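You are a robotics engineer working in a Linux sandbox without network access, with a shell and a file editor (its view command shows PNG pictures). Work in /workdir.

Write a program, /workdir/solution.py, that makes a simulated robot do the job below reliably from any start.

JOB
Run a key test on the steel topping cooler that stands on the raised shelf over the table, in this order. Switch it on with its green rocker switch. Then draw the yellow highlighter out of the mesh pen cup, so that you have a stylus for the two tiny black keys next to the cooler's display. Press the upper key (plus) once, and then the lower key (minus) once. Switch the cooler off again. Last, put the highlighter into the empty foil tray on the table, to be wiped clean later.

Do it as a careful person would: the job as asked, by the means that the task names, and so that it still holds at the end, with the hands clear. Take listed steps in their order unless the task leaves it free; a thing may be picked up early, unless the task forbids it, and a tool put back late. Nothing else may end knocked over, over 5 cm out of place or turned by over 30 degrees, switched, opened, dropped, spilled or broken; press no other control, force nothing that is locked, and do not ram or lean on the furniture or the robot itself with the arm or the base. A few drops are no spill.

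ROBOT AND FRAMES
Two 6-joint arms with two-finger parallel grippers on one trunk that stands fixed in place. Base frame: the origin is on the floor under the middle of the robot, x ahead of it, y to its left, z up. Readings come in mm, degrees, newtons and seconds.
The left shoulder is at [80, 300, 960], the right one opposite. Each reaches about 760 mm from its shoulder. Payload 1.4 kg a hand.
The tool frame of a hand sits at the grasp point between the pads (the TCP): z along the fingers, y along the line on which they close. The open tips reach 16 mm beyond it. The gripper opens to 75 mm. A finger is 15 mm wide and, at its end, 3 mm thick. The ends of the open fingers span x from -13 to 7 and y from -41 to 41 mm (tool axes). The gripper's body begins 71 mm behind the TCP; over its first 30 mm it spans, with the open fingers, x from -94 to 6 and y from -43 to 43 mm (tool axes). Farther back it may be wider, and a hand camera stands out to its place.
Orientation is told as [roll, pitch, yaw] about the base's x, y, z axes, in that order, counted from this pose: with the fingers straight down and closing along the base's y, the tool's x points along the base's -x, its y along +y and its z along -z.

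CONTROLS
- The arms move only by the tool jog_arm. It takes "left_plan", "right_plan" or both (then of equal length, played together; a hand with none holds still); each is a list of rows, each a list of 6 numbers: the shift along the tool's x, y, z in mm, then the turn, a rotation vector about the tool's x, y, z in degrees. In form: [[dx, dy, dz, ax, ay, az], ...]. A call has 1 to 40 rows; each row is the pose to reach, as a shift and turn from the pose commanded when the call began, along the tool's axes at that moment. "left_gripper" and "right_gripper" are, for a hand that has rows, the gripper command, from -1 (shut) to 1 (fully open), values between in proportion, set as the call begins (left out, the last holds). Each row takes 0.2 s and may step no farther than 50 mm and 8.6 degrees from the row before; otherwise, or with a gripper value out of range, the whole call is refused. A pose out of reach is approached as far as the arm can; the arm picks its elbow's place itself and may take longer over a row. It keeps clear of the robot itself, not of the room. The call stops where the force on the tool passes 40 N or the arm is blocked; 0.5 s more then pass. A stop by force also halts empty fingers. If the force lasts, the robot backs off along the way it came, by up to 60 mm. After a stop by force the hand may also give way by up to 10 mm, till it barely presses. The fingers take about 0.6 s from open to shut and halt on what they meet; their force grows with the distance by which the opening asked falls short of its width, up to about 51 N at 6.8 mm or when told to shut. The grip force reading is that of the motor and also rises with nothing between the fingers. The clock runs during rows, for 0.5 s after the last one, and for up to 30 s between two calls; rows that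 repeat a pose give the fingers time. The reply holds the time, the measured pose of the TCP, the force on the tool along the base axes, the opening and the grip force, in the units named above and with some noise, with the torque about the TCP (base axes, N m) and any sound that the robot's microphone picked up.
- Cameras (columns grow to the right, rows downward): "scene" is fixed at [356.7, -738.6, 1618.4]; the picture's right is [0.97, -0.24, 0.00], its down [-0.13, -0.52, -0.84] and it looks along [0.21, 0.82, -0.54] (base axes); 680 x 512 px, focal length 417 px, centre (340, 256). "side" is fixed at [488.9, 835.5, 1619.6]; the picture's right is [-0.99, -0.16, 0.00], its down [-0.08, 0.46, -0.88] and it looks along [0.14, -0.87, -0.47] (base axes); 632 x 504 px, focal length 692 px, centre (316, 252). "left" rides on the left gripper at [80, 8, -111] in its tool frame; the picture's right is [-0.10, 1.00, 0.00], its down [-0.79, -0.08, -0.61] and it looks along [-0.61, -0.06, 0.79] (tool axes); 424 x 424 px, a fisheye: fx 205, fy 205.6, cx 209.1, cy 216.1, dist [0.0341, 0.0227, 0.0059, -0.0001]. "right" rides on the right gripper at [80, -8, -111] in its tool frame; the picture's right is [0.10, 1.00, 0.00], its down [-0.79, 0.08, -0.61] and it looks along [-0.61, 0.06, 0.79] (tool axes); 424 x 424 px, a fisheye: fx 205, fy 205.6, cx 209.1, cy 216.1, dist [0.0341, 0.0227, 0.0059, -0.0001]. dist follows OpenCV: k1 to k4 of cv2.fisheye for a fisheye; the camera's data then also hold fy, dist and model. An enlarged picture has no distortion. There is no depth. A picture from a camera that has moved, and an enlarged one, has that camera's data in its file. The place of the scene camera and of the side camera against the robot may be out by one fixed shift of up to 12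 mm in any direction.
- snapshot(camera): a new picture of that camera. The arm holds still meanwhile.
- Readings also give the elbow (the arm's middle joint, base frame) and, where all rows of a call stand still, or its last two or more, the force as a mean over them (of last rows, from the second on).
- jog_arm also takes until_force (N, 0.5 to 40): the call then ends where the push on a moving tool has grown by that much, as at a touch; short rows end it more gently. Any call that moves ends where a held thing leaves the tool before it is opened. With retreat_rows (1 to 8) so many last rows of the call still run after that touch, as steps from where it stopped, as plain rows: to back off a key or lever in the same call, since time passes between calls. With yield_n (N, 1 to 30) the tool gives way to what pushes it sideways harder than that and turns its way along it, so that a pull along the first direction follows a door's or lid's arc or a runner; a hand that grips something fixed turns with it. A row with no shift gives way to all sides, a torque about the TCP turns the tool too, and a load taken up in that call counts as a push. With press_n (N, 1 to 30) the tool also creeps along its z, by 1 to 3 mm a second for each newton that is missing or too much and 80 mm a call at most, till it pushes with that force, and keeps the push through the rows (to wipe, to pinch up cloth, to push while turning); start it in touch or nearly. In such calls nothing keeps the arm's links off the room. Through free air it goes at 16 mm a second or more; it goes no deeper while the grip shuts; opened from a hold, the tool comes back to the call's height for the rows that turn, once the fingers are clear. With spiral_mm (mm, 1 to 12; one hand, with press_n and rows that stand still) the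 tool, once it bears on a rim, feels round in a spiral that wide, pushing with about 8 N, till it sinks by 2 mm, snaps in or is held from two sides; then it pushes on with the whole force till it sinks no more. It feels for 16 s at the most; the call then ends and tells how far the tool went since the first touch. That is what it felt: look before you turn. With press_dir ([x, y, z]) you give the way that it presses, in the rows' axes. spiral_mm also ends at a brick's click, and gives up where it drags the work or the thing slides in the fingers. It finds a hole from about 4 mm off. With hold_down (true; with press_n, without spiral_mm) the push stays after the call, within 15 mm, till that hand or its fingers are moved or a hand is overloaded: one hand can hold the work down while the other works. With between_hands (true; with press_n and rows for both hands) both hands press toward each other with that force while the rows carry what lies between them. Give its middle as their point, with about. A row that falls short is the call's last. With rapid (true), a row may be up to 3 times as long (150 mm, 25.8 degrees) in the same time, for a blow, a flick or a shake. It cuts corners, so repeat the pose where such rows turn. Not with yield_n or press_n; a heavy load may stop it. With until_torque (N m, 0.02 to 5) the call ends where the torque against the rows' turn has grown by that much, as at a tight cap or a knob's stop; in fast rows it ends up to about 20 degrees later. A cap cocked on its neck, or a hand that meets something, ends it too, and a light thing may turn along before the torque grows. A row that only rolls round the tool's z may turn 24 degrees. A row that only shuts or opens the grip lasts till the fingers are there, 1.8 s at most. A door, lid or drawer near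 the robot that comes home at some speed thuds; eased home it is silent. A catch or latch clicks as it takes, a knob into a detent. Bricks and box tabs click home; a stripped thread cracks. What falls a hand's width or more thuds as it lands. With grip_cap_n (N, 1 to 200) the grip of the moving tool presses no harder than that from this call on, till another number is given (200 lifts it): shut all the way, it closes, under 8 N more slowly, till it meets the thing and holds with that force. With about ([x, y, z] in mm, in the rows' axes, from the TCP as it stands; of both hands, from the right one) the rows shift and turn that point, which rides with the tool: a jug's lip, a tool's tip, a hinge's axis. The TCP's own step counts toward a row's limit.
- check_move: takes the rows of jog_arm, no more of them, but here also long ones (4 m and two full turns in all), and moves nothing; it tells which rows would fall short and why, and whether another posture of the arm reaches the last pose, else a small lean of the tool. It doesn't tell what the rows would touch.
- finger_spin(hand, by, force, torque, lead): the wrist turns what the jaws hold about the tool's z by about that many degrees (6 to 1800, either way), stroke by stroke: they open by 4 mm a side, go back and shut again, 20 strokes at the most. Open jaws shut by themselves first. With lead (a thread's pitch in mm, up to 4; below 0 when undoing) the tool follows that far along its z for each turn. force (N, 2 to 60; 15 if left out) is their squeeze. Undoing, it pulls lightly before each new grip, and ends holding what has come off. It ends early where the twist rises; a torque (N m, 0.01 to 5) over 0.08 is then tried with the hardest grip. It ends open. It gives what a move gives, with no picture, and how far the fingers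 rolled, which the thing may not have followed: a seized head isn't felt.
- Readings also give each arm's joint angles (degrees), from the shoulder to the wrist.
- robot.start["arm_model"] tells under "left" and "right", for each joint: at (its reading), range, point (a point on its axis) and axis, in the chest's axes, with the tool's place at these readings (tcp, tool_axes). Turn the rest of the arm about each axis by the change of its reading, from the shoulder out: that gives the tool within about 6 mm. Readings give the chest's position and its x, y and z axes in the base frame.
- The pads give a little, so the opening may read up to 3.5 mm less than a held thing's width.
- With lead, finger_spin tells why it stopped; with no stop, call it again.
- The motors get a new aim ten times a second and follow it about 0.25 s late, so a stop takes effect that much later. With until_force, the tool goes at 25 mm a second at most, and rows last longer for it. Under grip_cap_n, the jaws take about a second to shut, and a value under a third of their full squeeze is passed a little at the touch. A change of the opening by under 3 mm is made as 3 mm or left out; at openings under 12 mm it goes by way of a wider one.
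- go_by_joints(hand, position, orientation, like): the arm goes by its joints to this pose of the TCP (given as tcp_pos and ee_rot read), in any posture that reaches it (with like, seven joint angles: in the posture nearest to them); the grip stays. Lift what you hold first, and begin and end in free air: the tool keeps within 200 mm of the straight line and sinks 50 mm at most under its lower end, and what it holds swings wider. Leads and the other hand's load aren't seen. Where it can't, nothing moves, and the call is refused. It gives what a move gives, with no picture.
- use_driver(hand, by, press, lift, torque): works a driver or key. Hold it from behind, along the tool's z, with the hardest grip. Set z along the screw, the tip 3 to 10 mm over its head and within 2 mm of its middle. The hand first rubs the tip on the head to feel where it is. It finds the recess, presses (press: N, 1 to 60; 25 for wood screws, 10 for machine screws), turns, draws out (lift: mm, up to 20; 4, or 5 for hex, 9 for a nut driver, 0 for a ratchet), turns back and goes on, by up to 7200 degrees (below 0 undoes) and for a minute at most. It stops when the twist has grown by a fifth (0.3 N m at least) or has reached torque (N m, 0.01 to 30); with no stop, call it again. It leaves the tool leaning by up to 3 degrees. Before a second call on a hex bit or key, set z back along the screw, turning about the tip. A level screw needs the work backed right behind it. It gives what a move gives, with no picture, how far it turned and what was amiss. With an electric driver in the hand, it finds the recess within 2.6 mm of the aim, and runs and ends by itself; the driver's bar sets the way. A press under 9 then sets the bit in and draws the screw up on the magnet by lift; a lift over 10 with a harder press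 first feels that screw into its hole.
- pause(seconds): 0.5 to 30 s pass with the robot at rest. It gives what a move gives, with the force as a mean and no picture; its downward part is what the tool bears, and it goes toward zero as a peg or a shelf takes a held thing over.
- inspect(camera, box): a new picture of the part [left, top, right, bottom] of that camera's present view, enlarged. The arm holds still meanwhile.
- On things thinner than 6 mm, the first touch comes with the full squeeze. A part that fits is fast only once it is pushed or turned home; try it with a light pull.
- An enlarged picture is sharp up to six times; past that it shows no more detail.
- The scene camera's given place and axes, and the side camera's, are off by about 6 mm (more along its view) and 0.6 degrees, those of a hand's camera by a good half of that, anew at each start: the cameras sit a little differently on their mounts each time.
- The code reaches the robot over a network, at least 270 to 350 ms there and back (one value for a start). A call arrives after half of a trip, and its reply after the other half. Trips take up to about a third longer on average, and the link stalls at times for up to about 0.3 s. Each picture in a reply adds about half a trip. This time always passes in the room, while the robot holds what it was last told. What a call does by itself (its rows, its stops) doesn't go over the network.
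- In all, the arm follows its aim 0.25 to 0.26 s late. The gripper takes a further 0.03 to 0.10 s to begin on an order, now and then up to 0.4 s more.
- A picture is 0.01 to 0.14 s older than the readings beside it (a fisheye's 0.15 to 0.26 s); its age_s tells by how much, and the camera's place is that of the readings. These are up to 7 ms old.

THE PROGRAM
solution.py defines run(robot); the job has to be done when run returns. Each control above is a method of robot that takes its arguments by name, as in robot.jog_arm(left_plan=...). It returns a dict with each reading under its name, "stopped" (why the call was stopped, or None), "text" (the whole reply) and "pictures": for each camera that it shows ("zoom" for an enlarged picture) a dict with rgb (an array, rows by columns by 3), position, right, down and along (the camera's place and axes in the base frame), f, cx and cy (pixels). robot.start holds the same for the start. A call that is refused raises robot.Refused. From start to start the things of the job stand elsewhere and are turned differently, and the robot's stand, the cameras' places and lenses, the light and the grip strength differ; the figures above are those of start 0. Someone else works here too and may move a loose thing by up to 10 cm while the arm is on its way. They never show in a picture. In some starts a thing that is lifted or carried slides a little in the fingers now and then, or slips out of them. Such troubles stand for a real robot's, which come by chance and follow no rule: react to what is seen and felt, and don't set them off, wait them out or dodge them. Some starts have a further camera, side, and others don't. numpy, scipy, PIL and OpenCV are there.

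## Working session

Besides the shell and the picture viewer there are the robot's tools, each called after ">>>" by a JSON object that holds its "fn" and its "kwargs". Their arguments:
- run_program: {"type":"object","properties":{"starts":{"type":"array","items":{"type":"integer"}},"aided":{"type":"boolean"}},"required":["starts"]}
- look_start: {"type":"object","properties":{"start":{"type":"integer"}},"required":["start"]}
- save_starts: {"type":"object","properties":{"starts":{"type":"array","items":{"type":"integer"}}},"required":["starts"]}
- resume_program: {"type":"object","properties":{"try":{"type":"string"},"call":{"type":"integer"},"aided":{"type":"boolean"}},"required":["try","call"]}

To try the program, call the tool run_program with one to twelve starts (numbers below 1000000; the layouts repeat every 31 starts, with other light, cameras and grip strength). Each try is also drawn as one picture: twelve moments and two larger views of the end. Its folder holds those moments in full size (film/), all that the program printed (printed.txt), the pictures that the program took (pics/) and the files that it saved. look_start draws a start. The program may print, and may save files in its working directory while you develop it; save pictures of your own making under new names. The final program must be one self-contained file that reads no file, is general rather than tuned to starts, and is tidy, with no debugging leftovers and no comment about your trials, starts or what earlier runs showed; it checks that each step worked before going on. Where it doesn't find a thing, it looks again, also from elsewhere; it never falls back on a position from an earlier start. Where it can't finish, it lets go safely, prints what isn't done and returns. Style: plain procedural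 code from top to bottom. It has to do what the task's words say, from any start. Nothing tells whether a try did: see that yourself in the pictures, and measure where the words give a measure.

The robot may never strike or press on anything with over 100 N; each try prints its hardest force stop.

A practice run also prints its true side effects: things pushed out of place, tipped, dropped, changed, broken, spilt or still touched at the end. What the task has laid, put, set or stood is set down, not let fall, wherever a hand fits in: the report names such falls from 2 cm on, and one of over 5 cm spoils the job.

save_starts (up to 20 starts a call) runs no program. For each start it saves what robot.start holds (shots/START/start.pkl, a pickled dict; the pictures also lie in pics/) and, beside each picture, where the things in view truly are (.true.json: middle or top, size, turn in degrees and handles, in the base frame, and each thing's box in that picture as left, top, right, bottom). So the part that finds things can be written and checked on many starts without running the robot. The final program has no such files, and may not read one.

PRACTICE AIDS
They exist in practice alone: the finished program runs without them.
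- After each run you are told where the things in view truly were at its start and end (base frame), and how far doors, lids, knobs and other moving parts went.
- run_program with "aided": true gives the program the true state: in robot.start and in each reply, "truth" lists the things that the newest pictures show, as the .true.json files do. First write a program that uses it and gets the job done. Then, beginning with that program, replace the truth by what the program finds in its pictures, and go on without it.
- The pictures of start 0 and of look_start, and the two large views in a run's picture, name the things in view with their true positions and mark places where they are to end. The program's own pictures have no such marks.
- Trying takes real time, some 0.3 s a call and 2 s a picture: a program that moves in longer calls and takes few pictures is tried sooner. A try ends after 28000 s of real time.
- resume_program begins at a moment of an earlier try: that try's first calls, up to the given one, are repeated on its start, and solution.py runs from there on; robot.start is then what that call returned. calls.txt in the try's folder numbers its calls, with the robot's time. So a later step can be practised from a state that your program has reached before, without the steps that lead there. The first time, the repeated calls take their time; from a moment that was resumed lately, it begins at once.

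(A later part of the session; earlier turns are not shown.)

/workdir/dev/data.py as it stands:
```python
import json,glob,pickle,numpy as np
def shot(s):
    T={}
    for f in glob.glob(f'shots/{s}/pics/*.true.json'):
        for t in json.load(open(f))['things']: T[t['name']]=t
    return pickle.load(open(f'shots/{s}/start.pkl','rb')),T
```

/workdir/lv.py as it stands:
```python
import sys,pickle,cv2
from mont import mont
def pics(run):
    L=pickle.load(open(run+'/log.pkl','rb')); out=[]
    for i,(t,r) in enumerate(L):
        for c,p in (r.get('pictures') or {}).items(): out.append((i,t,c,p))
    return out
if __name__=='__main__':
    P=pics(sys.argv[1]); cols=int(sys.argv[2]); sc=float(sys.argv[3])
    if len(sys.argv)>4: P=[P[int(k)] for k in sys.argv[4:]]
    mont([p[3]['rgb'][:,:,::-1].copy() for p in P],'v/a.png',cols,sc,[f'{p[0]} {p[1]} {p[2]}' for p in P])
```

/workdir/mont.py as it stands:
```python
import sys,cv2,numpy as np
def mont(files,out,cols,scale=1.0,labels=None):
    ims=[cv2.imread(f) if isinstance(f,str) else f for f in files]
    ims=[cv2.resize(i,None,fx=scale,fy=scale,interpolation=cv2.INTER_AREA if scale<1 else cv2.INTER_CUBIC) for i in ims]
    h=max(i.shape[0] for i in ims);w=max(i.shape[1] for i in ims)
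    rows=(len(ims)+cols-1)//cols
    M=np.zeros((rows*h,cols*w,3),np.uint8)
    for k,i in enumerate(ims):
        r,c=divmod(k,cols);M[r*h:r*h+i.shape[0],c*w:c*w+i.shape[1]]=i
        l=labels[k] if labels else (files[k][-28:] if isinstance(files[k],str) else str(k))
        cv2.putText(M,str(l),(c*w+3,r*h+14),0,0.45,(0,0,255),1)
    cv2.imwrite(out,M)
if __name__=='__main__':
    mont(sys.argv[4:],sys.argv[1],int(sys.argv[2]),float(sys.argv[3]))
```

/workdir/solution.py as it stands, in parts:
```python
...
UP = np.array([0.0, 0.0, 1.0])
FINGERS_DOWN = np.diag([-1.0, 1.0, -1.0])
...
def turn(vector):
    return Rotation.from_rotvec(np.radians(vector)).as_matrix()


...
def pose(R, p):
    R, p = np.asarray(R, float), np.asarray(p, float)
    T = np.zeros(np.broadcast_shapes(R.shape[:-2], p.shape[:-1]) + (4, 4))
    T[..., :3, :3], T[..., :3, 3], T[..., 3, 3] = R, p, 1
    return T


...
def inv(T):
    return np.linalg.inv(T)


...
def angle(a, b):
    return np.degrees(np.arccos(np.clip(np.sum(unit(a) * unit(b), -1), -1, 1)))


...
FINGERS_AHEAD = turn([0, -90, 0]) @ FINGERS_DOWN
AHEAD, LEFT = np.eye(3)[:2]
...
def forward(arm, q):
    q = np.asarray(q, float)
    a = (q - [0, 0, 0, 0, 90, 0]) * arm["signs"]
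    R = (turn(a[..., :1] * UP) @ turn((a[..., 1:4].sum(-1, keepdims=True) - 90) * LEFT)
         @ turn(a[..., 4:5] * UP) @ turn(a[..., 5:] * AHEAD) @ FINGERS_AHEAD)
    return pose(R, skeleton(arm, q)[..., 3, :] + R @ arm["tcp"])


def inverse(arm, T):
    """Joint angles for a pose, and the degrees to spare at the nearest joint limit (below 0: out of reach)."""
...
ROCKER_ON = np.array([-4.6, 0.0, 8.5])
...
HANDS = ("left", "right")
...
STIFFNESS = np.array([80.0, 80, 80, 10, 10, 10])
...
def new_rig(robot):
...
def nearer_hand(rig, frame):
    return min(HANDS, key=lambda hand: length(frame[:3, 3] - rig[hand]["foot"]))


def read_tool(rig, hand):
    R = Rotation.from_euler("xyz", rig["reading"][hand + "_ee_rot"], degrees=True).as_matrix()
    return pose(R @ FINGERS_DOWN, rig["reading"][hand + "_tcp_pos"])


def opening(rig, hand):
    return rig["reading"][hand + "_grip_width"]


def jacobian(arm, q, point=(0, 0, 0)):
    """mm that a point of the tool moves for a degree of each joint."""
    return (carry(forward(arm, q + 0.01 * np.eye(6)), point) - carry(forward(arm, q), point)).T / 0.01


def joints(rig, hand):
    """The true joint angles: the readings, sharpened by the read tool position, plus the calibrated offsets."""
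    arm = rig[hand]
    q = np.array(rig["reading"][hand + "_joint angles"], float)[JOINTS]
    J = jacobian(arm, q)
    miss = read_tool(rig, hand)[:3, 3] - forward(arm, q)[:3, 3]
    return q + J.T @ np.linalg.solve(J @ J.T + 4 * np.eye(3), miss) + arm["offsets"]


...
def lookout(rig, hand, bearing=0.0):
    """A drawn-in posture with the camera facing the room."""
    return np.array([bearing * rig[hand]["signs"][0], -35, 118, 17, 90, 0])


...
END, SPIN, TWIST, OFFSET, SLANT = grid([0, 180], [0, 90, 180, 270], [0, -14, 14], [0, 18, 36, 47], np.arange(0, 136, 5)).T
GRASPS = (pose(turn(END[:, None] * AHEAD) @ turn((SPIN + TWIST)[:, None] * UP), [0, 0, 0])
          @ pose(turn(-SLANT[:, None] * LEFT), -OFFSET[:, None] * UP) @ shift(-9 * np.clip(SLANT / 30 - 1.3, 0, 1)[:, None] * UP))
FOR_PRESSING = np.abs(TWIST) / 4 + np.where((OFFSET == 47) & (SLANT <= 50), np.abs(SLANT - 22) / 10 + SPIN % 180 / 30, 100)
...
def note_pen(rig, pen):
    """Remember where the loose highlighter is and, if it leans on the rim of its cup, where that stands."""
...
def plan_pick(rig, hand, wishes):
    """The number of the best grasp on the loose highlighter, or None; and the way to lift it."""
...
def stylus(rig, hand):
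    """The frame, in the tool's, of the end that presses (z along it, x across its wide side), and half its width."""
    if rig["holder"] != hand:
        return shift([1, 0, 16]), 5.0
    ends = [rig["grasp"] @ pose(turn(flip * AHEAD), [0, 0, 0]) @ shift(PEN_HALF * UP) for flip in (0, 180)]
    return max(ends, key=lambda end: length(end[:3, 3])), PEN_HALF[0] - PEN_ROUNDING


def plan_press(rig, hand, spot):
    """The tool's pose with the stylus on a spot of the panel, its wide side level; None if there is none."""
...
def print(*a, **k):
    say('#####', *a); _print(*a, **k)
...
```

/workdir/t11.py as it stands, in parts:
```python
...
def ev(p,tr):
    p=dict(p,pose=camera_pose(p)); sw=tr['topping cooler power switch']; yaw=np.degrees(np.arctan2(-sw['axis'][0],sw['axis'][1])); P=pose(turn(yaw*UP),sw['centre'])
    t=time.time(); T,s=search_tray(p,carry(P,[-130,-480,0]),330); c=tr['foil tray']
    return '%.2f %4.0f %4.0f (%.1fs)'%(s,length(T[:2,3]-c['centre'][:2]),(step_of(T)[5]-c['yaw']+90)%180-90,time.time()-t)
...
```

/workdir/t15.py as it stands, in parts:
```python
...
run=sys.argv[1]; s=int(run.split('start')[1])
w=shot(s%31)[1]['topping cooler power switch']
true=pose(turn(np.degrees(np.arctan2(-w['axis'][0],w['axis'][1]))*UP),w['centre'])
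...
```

View /workdir/v/a.png

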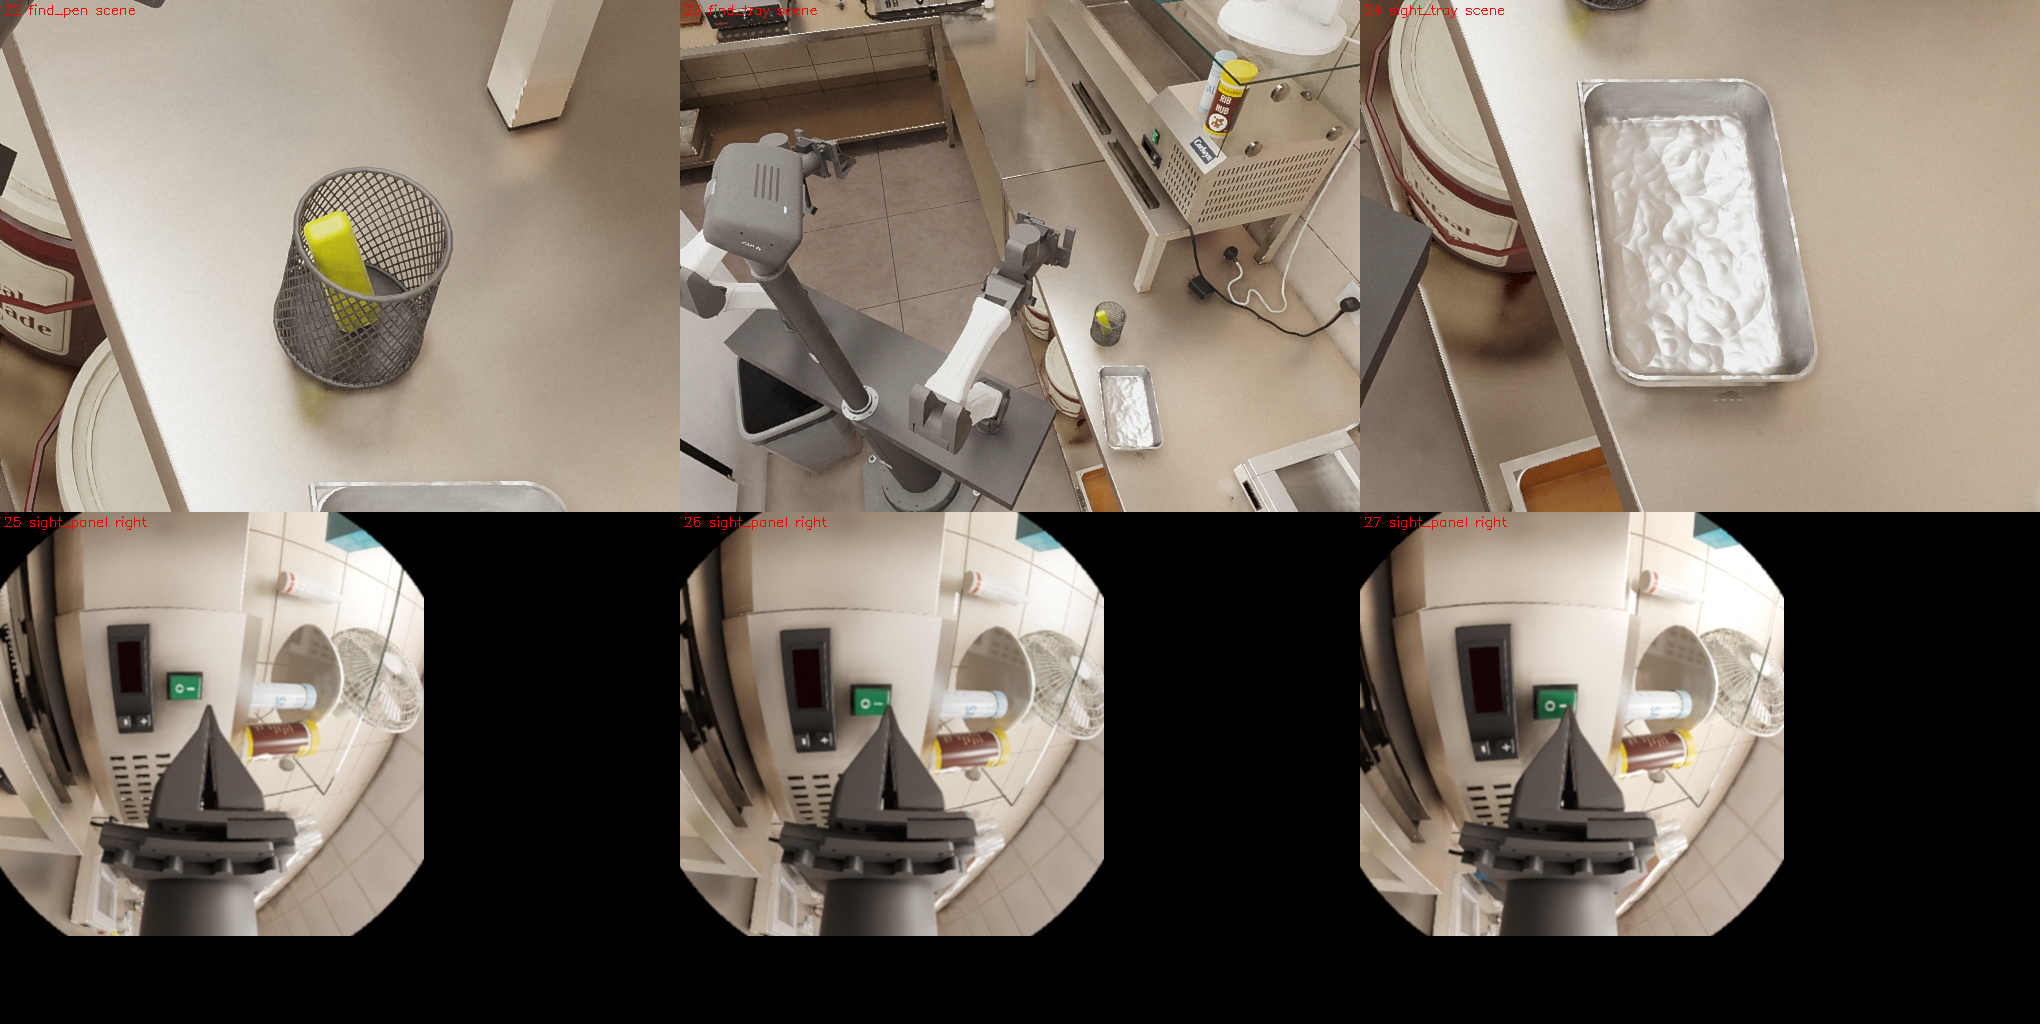

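```bash
cd /workdir && grep -nE "pic|stroke|#####" runs/010_start1/trace.txt | sed -n 52,140p | cut -c1-120 | awk '{printf "%s | ", $0; if (NR%2==0) print ""}' | head -50; python3 lv.py runs/010_start1 4 1 50 51 52 80 81 82 83 84
```

```text
109:  pic 41 right view_pen<measure_grasp<pick_up | 113:  pic 42 right view_pen<measure_grasp<press | 
116:  pic 43 right sight_panel<press<switch<attempt | 118:  pic 44 right view_pen<measure_grasp<press | 
121:  pic 45 right sight_panel<press<switch<attempt | 123:  pic 46 right view_pen<measure_grasp<press | 
126:  pic 47 right sight_panel<press<switch<attempt | 128:  pic 48 right view_pen<measure_grasp<press | 
131:  pic 49 right sight_panel<press<switch<attempt | 133:  pic 50 right view_pen<measure_grasp<press | 
136:  pic 51 right sight_panel<press<switch<attempt | 138:  pic 52 right view_pen<measure_grasp<press | 
141:  pic 53 right sight_panel<press<switch<attempt | 142:    stroke None miss [ 4.3 -0.3 -1.4] drift [ 3.5 -1.1  2. ] | 
143:    stroke 7 miss [ 4.3 -0.3 -1.4] drift [ 7.6 -0.2  0.3] | 144:    stroke 10 miss [ 4.3 -0.3 -1.4] drift [10.6 -1.4 -0.9] | 
145:    stroke 13 miss [ 4.3 -0.3 -1.4] drift [11.7  0.4 -2.1] | 146:    stroke 13 miss [ 4.3 -0.3 -1.4] drift [ 5.   1.6 -4.6] | 
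148:  pic 54 right display_lit<switch<attempt | 149:##### Setback: the rocker didn't flip | 
151:  pic 55 right view_pen<measure_grasp<press | 154:  pic 56 right sight_panel<press<switch<attempt | 
156:  pic 57 right view_pen<measure_grasp<press | 159:  pic 58 right sight_panel<press<switch<attempt | 
161:  pic 59 right view_pen<measure_grasp<press | 164:  pic 60 right sight_panel<press<switch<attempt | 
166:  pic 61 right view_pen<measure_grasp<press | 169:  pic 62 right sight_panel<press<switch<attempt | 
171:  pic 63 right view_pen<measure_grasp<press | 174:  pic 64 right sight_panel<press<switch<attempt | 
176:  pic 65 right view_pen<measure_grasp<press | 179:  pic 66 right sight_panel<press<switch<attempt | 
180:    stroke None miss [4.9 0.6 0.7] drift [ 2.7 -1.6  0.8] | 181:    stroke 7 miss [4.9 0.6 0.7] drift [ 7.4 -0.7 -0.9] | 
182:    stroke 10 miss [4.9 0.6 0.7] drift [10.1 -1.2 -2.8] | 183:    stroke 13 miss [4.9 0.6 0.7] drift [12.  -0.2 -2.7] | 
184:    stroke 13 miss [4.9 0.6 0.7] drift [ 4.5  0.6 -3.6] | 186:  pic 67 right display_lit<switch<attempt | 
187:##### Setback: the rocker didn't flip | 189:  pic 68 right view_pen<measure_grasp<press | 
192:  pic 69 right sight_panel<press<switch<attempt | 194:  pic 70 right view_pen<measure_grasp<press | 
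197:  pic 71 right sight_panel<press<switch<attempt | 199:  pic 72 right view_pen<measure_grasp<press | 
202:  pic 73 right sight_panel<press<switch<attempt | 203:    stroke None miss [4.8 1.1 0.8] drift [ 2.3  0.2 -3.4] | 
204:    stroke 7 miss [4.8 1.1 0.8] drift [ 6.3  0.2 -3.3] | 205:    stroke 10 miss [4.8 1.1 0.8] drift [10.8 -0.9 -6.6] | 
206:    stroke 10 miss [4.8 1.1 0.8] drift [ 3.5  2.4 -7.5] | 208:  pic 74 right display_lit<switch<attempt | 
209:##### Setback: the rocker didn't flip | 211:  pic 75 right view_pen<measure_grasp<press | 
214:  pic 76 right sight_panel<press<switch<attempt | 216:  pic 77 right view_pen<measure_grasp<press | 
219:  pic 78 right sight_panel<press<switch<attempt | 221:  pic 79 right view_pen<measure_grasp<press | 
224:  pic 80 right sight_panel<press<switch<attempt | 226:  pic 81 right view_pen<measure_grasp<press | 
229:  pic 82 right sight_panel<press<switch<attempt | 230:    stroke None miss [ 4.8 -1.2 -1.6] drift [ 1.6 -1.4  0.3] | 
231:    stroke 7 miss [ 4.8 -1.2 -1.6] drift [ 4.9 -1.5  0.1] | 232:    stroke 10 miss [ 4.8 -1.2 -1.6] drift [ 8.9 -2.   4.5] | 
233:    stroke 13 miss [ 4.8 -1.2 -1.6] drift [10.  -1.6  3.1] | 234:    stroke 16 miss [ 4.8 -1.2 -1.6] drift [10.4 -0.8  3.2] | 
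235:    stroke 19 miss [ 4.8 -1.2 -1.6] drift [10.9 -0.8  3.3] | 236:    stroke 22 miss [ 4.8 -1.2 -1.6] drift [11.2 -0.7  3.6] | 
237:    stroke 22 miss [ 4.8 -1.2 -1.6] drift [3.2 1.6 3.5] | 239:  pic 83 right display_lit<switch<attempt | 
240:##### Setback: the rocker didn't flip | 242:  pic 84 right view_pen<measure_grasp<press | 
245:  pic 85 right sight_panel<press<switch<attempt | 247:  pic 86 right view_pen<measure_grasp<press | 
250:  pic 87 right sight_panel<press<switch<attempt | 252:  pic 88 right view_pen<measure_grasp<press | 
255:  pic 89 right sight_panel<press<switch<attempt | 256:    stroke None miss [ 4.6 -0.7  1.8] drift [ 2.9 -0.9  2. ] | 
257:    stroke 7 miss [ 4.6 -0.7  1.8] drift [7.2 0.4 3.3] | 258:    stroke 10 miss [ 4.6 -0.7  1.8] drift [ 9.5 -1.   3.2] | 
259:    stroke 13 miss [ 4.6 -0.7  1.8] drift [9.8 0.2 4.2] | 260:    stroke 16 miss [ 4.6 -0.7  1.8] drift [10.   0.3  4.2] | 
261:    stroke 19 miss [ 4.6 -0.7  1.8] drift [11.1  0.8  4.7] | 262:    stroke 19 miss [ 4.6 -0.7  1.8] drift [ 4.2  0.6 -0.3] | 
264:  pic 90 right display_lit<switch<attempt | 265:##### Setback: the rocker didn't flip | 
274:##### Not done: switch the cooler on, draw the highlighter, press plus, press minus, switch the cooler off, put the  | 
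```

View /workdir/v/a.png

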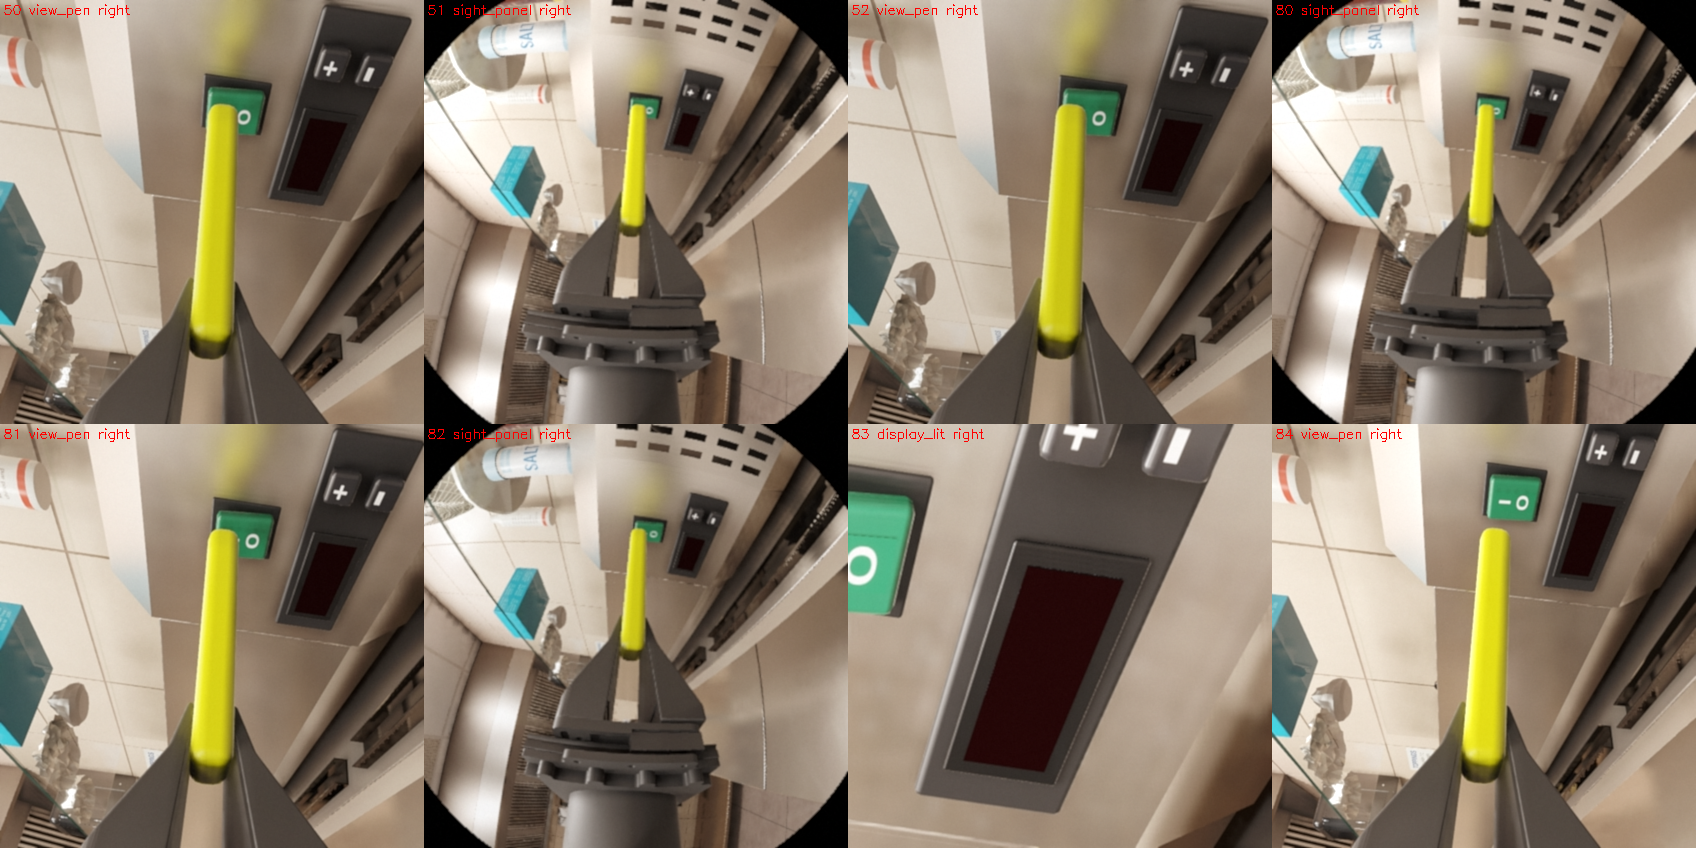

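```bash
cd /workdir && grep -E "grasp \[|#####" runs/010_start1/trace.txt | cut -c1-100 | tail -14; cat > dev/fake.py <<'E'
# kinematic stand-in for planning tests
import sys; sys.path.insert(0,'dev'); sys.path.insert(0,'.')
from data import shot
from solution import *
import solution
np.set_printoptions(suppress=True,linewidth=200,precision=1)
class R:
    class Refused(Exception): pass
def put(rig,hand,q,w=None):
    T=forward(rig[hand],q); r=rig['reading']=dict(rig['reading'])
    r[hand+'_joint angles']=list(np.insert(q,2,0)); r[hand+'_tcp_pos']=list(T[:3,3]); r[hand+'_ee_rot']=list(Rotation.from_matrix(T[:3,:3]@FINGERS_DOWN.T).as_euler('xyz',degrees=True))
    if w is not None: r[hand+'_grip_width']=w
def world(s):
    st,t=shot(s); r=R(); r.start=st; rig=new_rig(r)
    w=t['topping cooler power switch']; yaw=np.degrees(np.arctan2(-w['axis'][0],w['axis'][1]))
    rig['panel']=pose(turn(yaw*UP),w['centre'])
    f=t['foil tray']; rig['tray']=pose(turn(f['yaw']*UP),f['centre'][:2]+[850])
    note_pen(rig,pose(turn(yaw*UP)@turn(-17*LEFT),t['highlighter']['centre']))
    for h in HANDS: put(rig,h,lookout(rig,h).astype(float))
    return rig
E
cat > t17.py <<'E'
from dev.fake import *
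def comp(arm,q,p):
    J=jacobian(arm,q,p)*57.296; return (J/STIFFNESS/1000)@J.T
for s in (0,1,4,5,13):
    rig=world(s); hand=nearer_hand(rig,rig['panel']); arm=rig[hand]; P=rig['panel'][:3,:3]
    n,_=plan_pick(rig,hand,FOR_PRESSING); print('start',s,hand,'slant',SLANT[n],'spin',SPIN[n])
    put(rig,hand,lookout(rig,hand).astype(float),0)
    T=plan_press(rig,hand,ROCKER_ON)
    if T is not None:
        q=inverse(arm,T)[0]; F=np.linalg.solve(comp(arm,q,[1,0,16]),P[:,0]); print('  finger',q,F@P)
    rig.update(holder=hand,grasp=inv(GRASPS[n]),pen=None); put(rig,hand,lookout(rig,hand).astype(float),13)
    end=stylus(rig,hand)[0]
    for side in (-90,90):
      for yaw in (-20,-10,0,10,20):
        Rr=turn(yaw*UP)@FINGERS_AHEAD@turn(side*UP); T=rig['panel']@pose(Rr,ROCKER_ON)@inv(end); q,sp=inverse(arm,T)
        if sp<3: continue
        C=comp(arm,q,end[:3,3]); F=np.linalg.solve(C,P[:,0]); a=(T@end)[:3,2]
        lever=np.cross(T[:3,:3]@end[:3,3],F/(F@P[:,0]))@T[:3,1]
        print('  ',side,yaw,q.round(),'F/mm',(F@P*10).round()/10,'off normal %.0f'%angle(F,P[:,0]),'pivot lever %.0f'%lever,'C a',C@a@P)
E
python3 t17.py
```

```text
    grasp [19.8  0.3 47.1] slant -155.7 ends [-4.6 -0.2 -6.6] [ 44.1   0.8 100.9] w 13.0
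    grasp [19.8  0.3 48.5] slant -155.8 ends [-4.3 -0.2 -5.3] [ 44.    0.9 102.3] w 13.0
    grasp [20.8  0.3 48.4] slant -156.8 ends [-2.4 -0.4 -5.8] [ 44.    0.9 102.6] w 13.0
##### Setback: the rocker didn't flip
    grasp [19.7  0.4 48.1] slant -155.7 ends [-4.5 -0.2 -5.7] [ 44.    0.9 101.9] w 13.0
    grasp [20.   0.3 47.9] slant -155.8 ends [-4.2 -0.2 -5.9] [ 44.2   0.8 101.7] w 13.0
    grasp [19.8  0.3 48.2] slant -155.6 ends [-4.6 -0.2 -5.5] [ 44.2   0.9 101.9] w 13.0
    grasp [20.2  0.3 47.7] slant -156.0 ends [-3.8 -0.3 -6.2] [ 44.2   0.9 101.6] w 13.0
##### Setback: the rocker didn't flip
    grasp [19.9  0.3 47.1] slant -155.9 ends [-4.2 -0.2 -6.7] [ 44.1   0.8 101. ] w 13.0
    grasp [20.1  0.3 47.4] slant -155.9 ends [-4.  -0.3 -6.4] [ 44.2   0.8 101.3] w 13.0
    grasp [20.2  0.3 47.9] slant -156.0 ends [-3.8 -0.3 -6. ] [ 44.3   0.8 101.8] w 13.0
##### Setback: the rocker didn't flip
##### Not done: switch the cooler on, draw the highlighter, press plus, press minus, switch the cool
start 0 left slant 40.0 spin 180.0
  finger [-9.1 43.6 41.6 -1.2 91.8 89.8] [ 2.4 -0.2  0.6]
   -90 -20 [-24.  41.  39.  10.  13. -90.] F/mm [ 0.6 -0.2  0.1] off normal 21 pivot lever 2 C a [ 2.1 -0.1 -2.4]
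   -90 -10 [-20.  29.  59.   2.  27. -90.] F/mm [ 0.8 -0.2  0.1] off normal 17 pivot lever -9 C a [ 1.9  1.1 -2.7]
   -90 0 [-15.  22.  69.  -1.  42. -90.] F/mm [ 1.1 -0.2  0.1] off normal 12 pivot lever -17 C a [ 1.7  2.2 -2.9]
   -90 10 [ -9.  19.  73.  -3.  58. -90.] F/mm [ 1.2 -0.1  0.2] off normal 8 pivot lever -25 C a [ 1.3  3.2 -2.9]
   -90 20 [ -2.  19.  73.  -3.  74. -90.] F/mm [1.2 0.  0.2] off normal 7 pivot lever -32 C a [ 0.9  4.1 -2.6]
   90 -20 [ -8.  19.  74.  -3. 109.  90.] F/mm [ 1.3 -0.1  0.2] off normal 8 pivot lever -31 C a [ 0.9 -4.  -2.7]
   90 -10 [ -2.  20.  73.  -2. 125.  90.] F/mm [1.2 0.1 0.2] off normal 8 pivot lever -24 C a [ 1.3 -3.  -2.9]
   90 0 [  4.  24.  67.  -1. 141.  90.] F/mm [1.  0.2 0.1] off normal 11 pivot lever -16 C a [ 1.6 -2.  -2.8]
   90 10 [  9.  31.  56.   3. 156.  90.] F/mm [0.8 0.2 0.1] off normal 16 pivot lever -7 C a [ 1.9 -0.9 -2.6]
   90 20 [ 13.  45.  32.  13. 170.  90.] F/mm [0.5 0.2 0.1] off normal 20 pivot lever 4 C a [ 2.1  0.2 -2.3]
start 1 right slant 25.0 spin 180.0
  finger [ -2.6  44.8  44.4 -11.7 126.6  82.5] [1.8 1.1 0.6]
   -90 10 [ 10.  41.  40.   9. 163.  90.] F/mm [0.6 0.2 0.1] off normal 17 pivot lever 10 C a [ 2.3 -0.8 -2. ]
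   -90 20 [  6.  28.  60.   1. 149.  90.] F/mm [0.7 0.3 0.1] off normal 23 pivot lever 2 C a [ 1.6  0.1 -2.4]
   90 0 [  9.  37.  47.   6. 122. -90.] F/mm [0.6 0.2 0.1] off normal 19 pivot lever -32 C a [ 2.9 -3.3 -1.6]
   90 10 [  5.  26.  64.   0. 108. -90.] F/mm [0.8 0.3 0.1] off normal 24 pivot lever -25 C a [ 2.6 -2.4 -2.1]
   90 20 [ -0.  20.  72.  -2.  92. -90.] F/mm [0.9 0.5 0.1] off normal 30 pivot lever -19 C a [ 2.3 -1.6 -2.5]
start 4 left slant 25.0 spin 180.0
  finger [-52.7   8.7  86.5  -5.2  78.7 -90. ] [1.3 0.3 0.2]
   -90 -20 [-79.  11.  84.  -5.   7. -90.] F/mm [ 0.7 -0.2  0.1] off normal 16 pivot lever 12 C a [ 1.3 -1.  -1.1]
   -90 -10 [-75.   2.  94.  -6.  21. -90.] F/mm [ 0.9 -0.1  0.1] off normal 10 pivot lever 4 C a [ 1.2 -0.2 -1.5]
   -90 0 [-69.  -5. 101.  -6.  37. -90.] F/mm [ 1.1 -0.   0.1] off normal 7 pivot lever -3 C a [ 1.2  0.5 -2. ]
   -90 10 [-61. -10. 105.  -5.  55. -90.] F/mm [1.1 0.1 0.1] off normal 8 pivot lever -9 C a [ 1.   1.1 -2.3]
   -90 20 [-52. -11. 106.  -5.  74. -90.] F/mm [1.1 0.2 0.1] off normal 14 pivot lever -14 C a [ 0.8  1.6 -2.3]
   90 -20 [-74.  -0.  96.  -6.  62.  90.] F/mm [ 1.  -0.1  0.1] off normal 9 pivot lever -25 C a [ 0.8 -2.6 -1.3]
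   90 -10 [-68.  -7. 102.  -6.  79.  90.] F/mm [1.1 0.  0.1] off normal 6 pivot lever -18 C a [ 1.1 -1.9 -1.8]
   90 0 [-59. -10. 105.  -5.  97.  90.] F/mm [1.1 0.1 0.1] off normal 9 pivot lever -13 C a [ 1.3 -1.3 -2.2]
   90 10 [-50. -10. 105.  -5. 117.  90.] F/mm [1.1 0.3 0.1] off normal 16 pivot lever -8 C a [ 1.4 -0.8 -2.3]
   90 20 [-41.  -7. 103.  -5. 135.  90.] F/mm [1.  0.4 0.1] off normal 22 pivot lever -2 C a [ 1.3 -0.2 -2.1]
start 5 left slant 40.0 spin 180.0
  finger [-1.  40.8 42.2  5.1 90.7 90. ] [ 1.7 -0.2  0.4]
   -90 -20 [-15.  32.  54.   4.  17. -90.] F/mm [ 0.6 -0.2  0.1] off normal 22 pivot lever -1 C a [ 2.   0.3 -2.4]
   -90 -10 [-10.  23.  68.  -1.  31. -90.] F/mm [ 0.9 -0.3  0.1] off normal 18 pivot lever -12 C a [ 1.9  1.4 -2.7]
   -90 0 [ -5.  18.  75.  -3.  47. -90.] F/mm [ 1.1 -0.2  0.1] off normal 13 pivot lever -20 C a [ 1.7  2.4 -2.8]
   -90 10 [  2.  16.  78.  -4.  63. -90.] F/mm [ 1.2 -0.1  0.2] off normal 8 pivot lever -27 C a [ 1.4  3.4 -2.7]
   -90 20 [  8.  17.  76.  -3.  80. -90.] F/mm [1.2 0.  0.1] off normal 7 pivot lever -34 C a [ 1.   4.2 -2.4]
   90 -20 [  3.  16.  78.  -4. 114.  90.] F/mm [ 1.2 -0.1  0.2] off normal 8 pivot lever -29 C a [ 0.8 -3.7 -2.7]
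   90 -10 [  9.  17.  76.  -3. 131.  90.] F/mm [1.2 0.  0.1] off normal 7 pivot lever -22 C a [ 1.3 -2.8 -2.8]
   90 0 [ 15.  22.  69.  -1. 146.  90.] F/mm [1.  0.1 0.1] off normal 11 pivot lever -14 C a [ 1.6 -1.8 -2.7]
   90 10 [ 19.  31.  57.   3. 161.  90.] F/mm [0.7 0.2 0.1] off normal 15 pivot lever -5 C a [ 1.9 -0.7 -2.4]
   90 20 [ 23.  46.  30.  14. 174.  90.] F/mm [0.5 0.1 0.1] off normal 19 pivot lever 6 C a [ 2.2  0.4 -2.1]
start 13 left slant 40.0 spin 180.0
   -90 0 [ -5.  37.  46.   7.  39. -90.] F/mm [ 1.  -0.1  0.1] off normal 11 pivot lever -14 C a [ 1.7  2.  -3.2]
   -90 10 [ -0.  32.  55.   3.  55. -90.] F/mm [ 1.3 -0.1  0.2] off normal 8 pivot lever -23 C a [ 1.3  3.1 -3.2]
   -90 20 [  6.  31.  56.   3.  71. -90.] F/mm [1.3 0.1 0.2] off normal 8 pivot lever -31 C a [ 0.9  4.2 -3. ]
   90 -20 [  1.  31.  55.   3. 106.  90.] F/mm [ 1.3 -0.   0.2] off normal 8 pivot lever -33 C a [ 1.  -4.4 -2.9]
   90 -10 [  6.  31.  56.   3. 121.  90.] F/mm [1.3 0.1 0.2] off normal 8 pivot lever -25 C a [ 1.4 -3.4 -3.2]
   90 0 [ 12.  35.  49.   5. 137.  90.] F/mm [1.1 0.2 0.2] off normal 12 pivot lever -16 C a [ 1.7 -2.2 -3.2]
   90 10 [ 17.  46.  31.  13. 152.  90.] F/mm [0.8 0.2 0.1] off normal 16 pivot lever -7 C a [ 2.  -1.  -3.1]
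```

```bash
cd /workdir && sed -n '/===== put_in_tray/,$p' runs/010_start13/trace.txt | cut -c1-170 | grep -E "pic|tray \[|set_down|hover"; n=$(grep -E "pic .*(sight_tray|lies_in)" runs/010_start13/trace.txt | awk '{print $2}' | tail -4 | tr '\n' ' '); python3 lv.py runs/010_start13 4 1 $n; python3 -c "import scipy; print(scipy.__version__)"
```

```text
  pic 92 right sight_tray<put_in_tray<attempt
    tray [ 496.1 -319.1  -78.9] moved [  1.5 -10.5  -0. ] 0.67
  pic 93 left view_pen<measure_grasp<hand_over
  pic 94 right view_pen<close_on_pen<hand_over<put_in_tray
  pic 95 right view_pen<close_on_pen<hand_over<put_in_tray
  pic 96 right view_pen<close_on_pen<hand_over<put_in_tray
  pic 97 right view_pen<measure_grasp<hand_over
  [380s] right travel<hover<put_in_tray<attempt q [ -3.  25.  68.  70. 101.  73.] miss [-0.7 -0.2 -0.1] spring [-19  44 -17 -10  22  30]
  pic 98 right view_pen<measure_grasp<put_in_tray
  pic 99 right sight_tray<put_in_tray<attempt
    tray [ 495.8 -317.6  -78.9] moved [-1.5  0.  -0. ] 0.62
  [384s] right glide<set_down<put_in_tray<attempt q [ -3.  24.  88.  51. 102.  74.] miss [ 0.4  0.3 -2.1] spring [ 19  29  46 -67  30   4]
  [388s] right glide<set_down<put_in_tray<attempt q [ -3.  28.  98.  37. 102.  74.] miss [ 6.6  0.4 12.8] spring [   9  142  157 -110   24  -22]
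  [393s] right glide<set_down<put_in_tray<attempt q [ -3.  24.  88.  51. 102.  74.] miss [-0.3 -0.2 -2.2] spring [ 12 -62 -49  30  31 -16]
  [397s] right glide<set_down<put_in_tray<attempt q [ -3.  25.  68.  70. 101.  73.] miss [0.1 0.2 1.2] spring [-26  71 -70  54 -58 -17]
  pic 100 right view_pen<lies_in_tray<put_in_tray<attempt
  pic 101 right sight_tray<lies_in_tray<put_in_tray<attempt
    tray [ 495.5 -316.2  -78.9] moved [-1.5  0.  -0. ] 0.69
1.16.1
```

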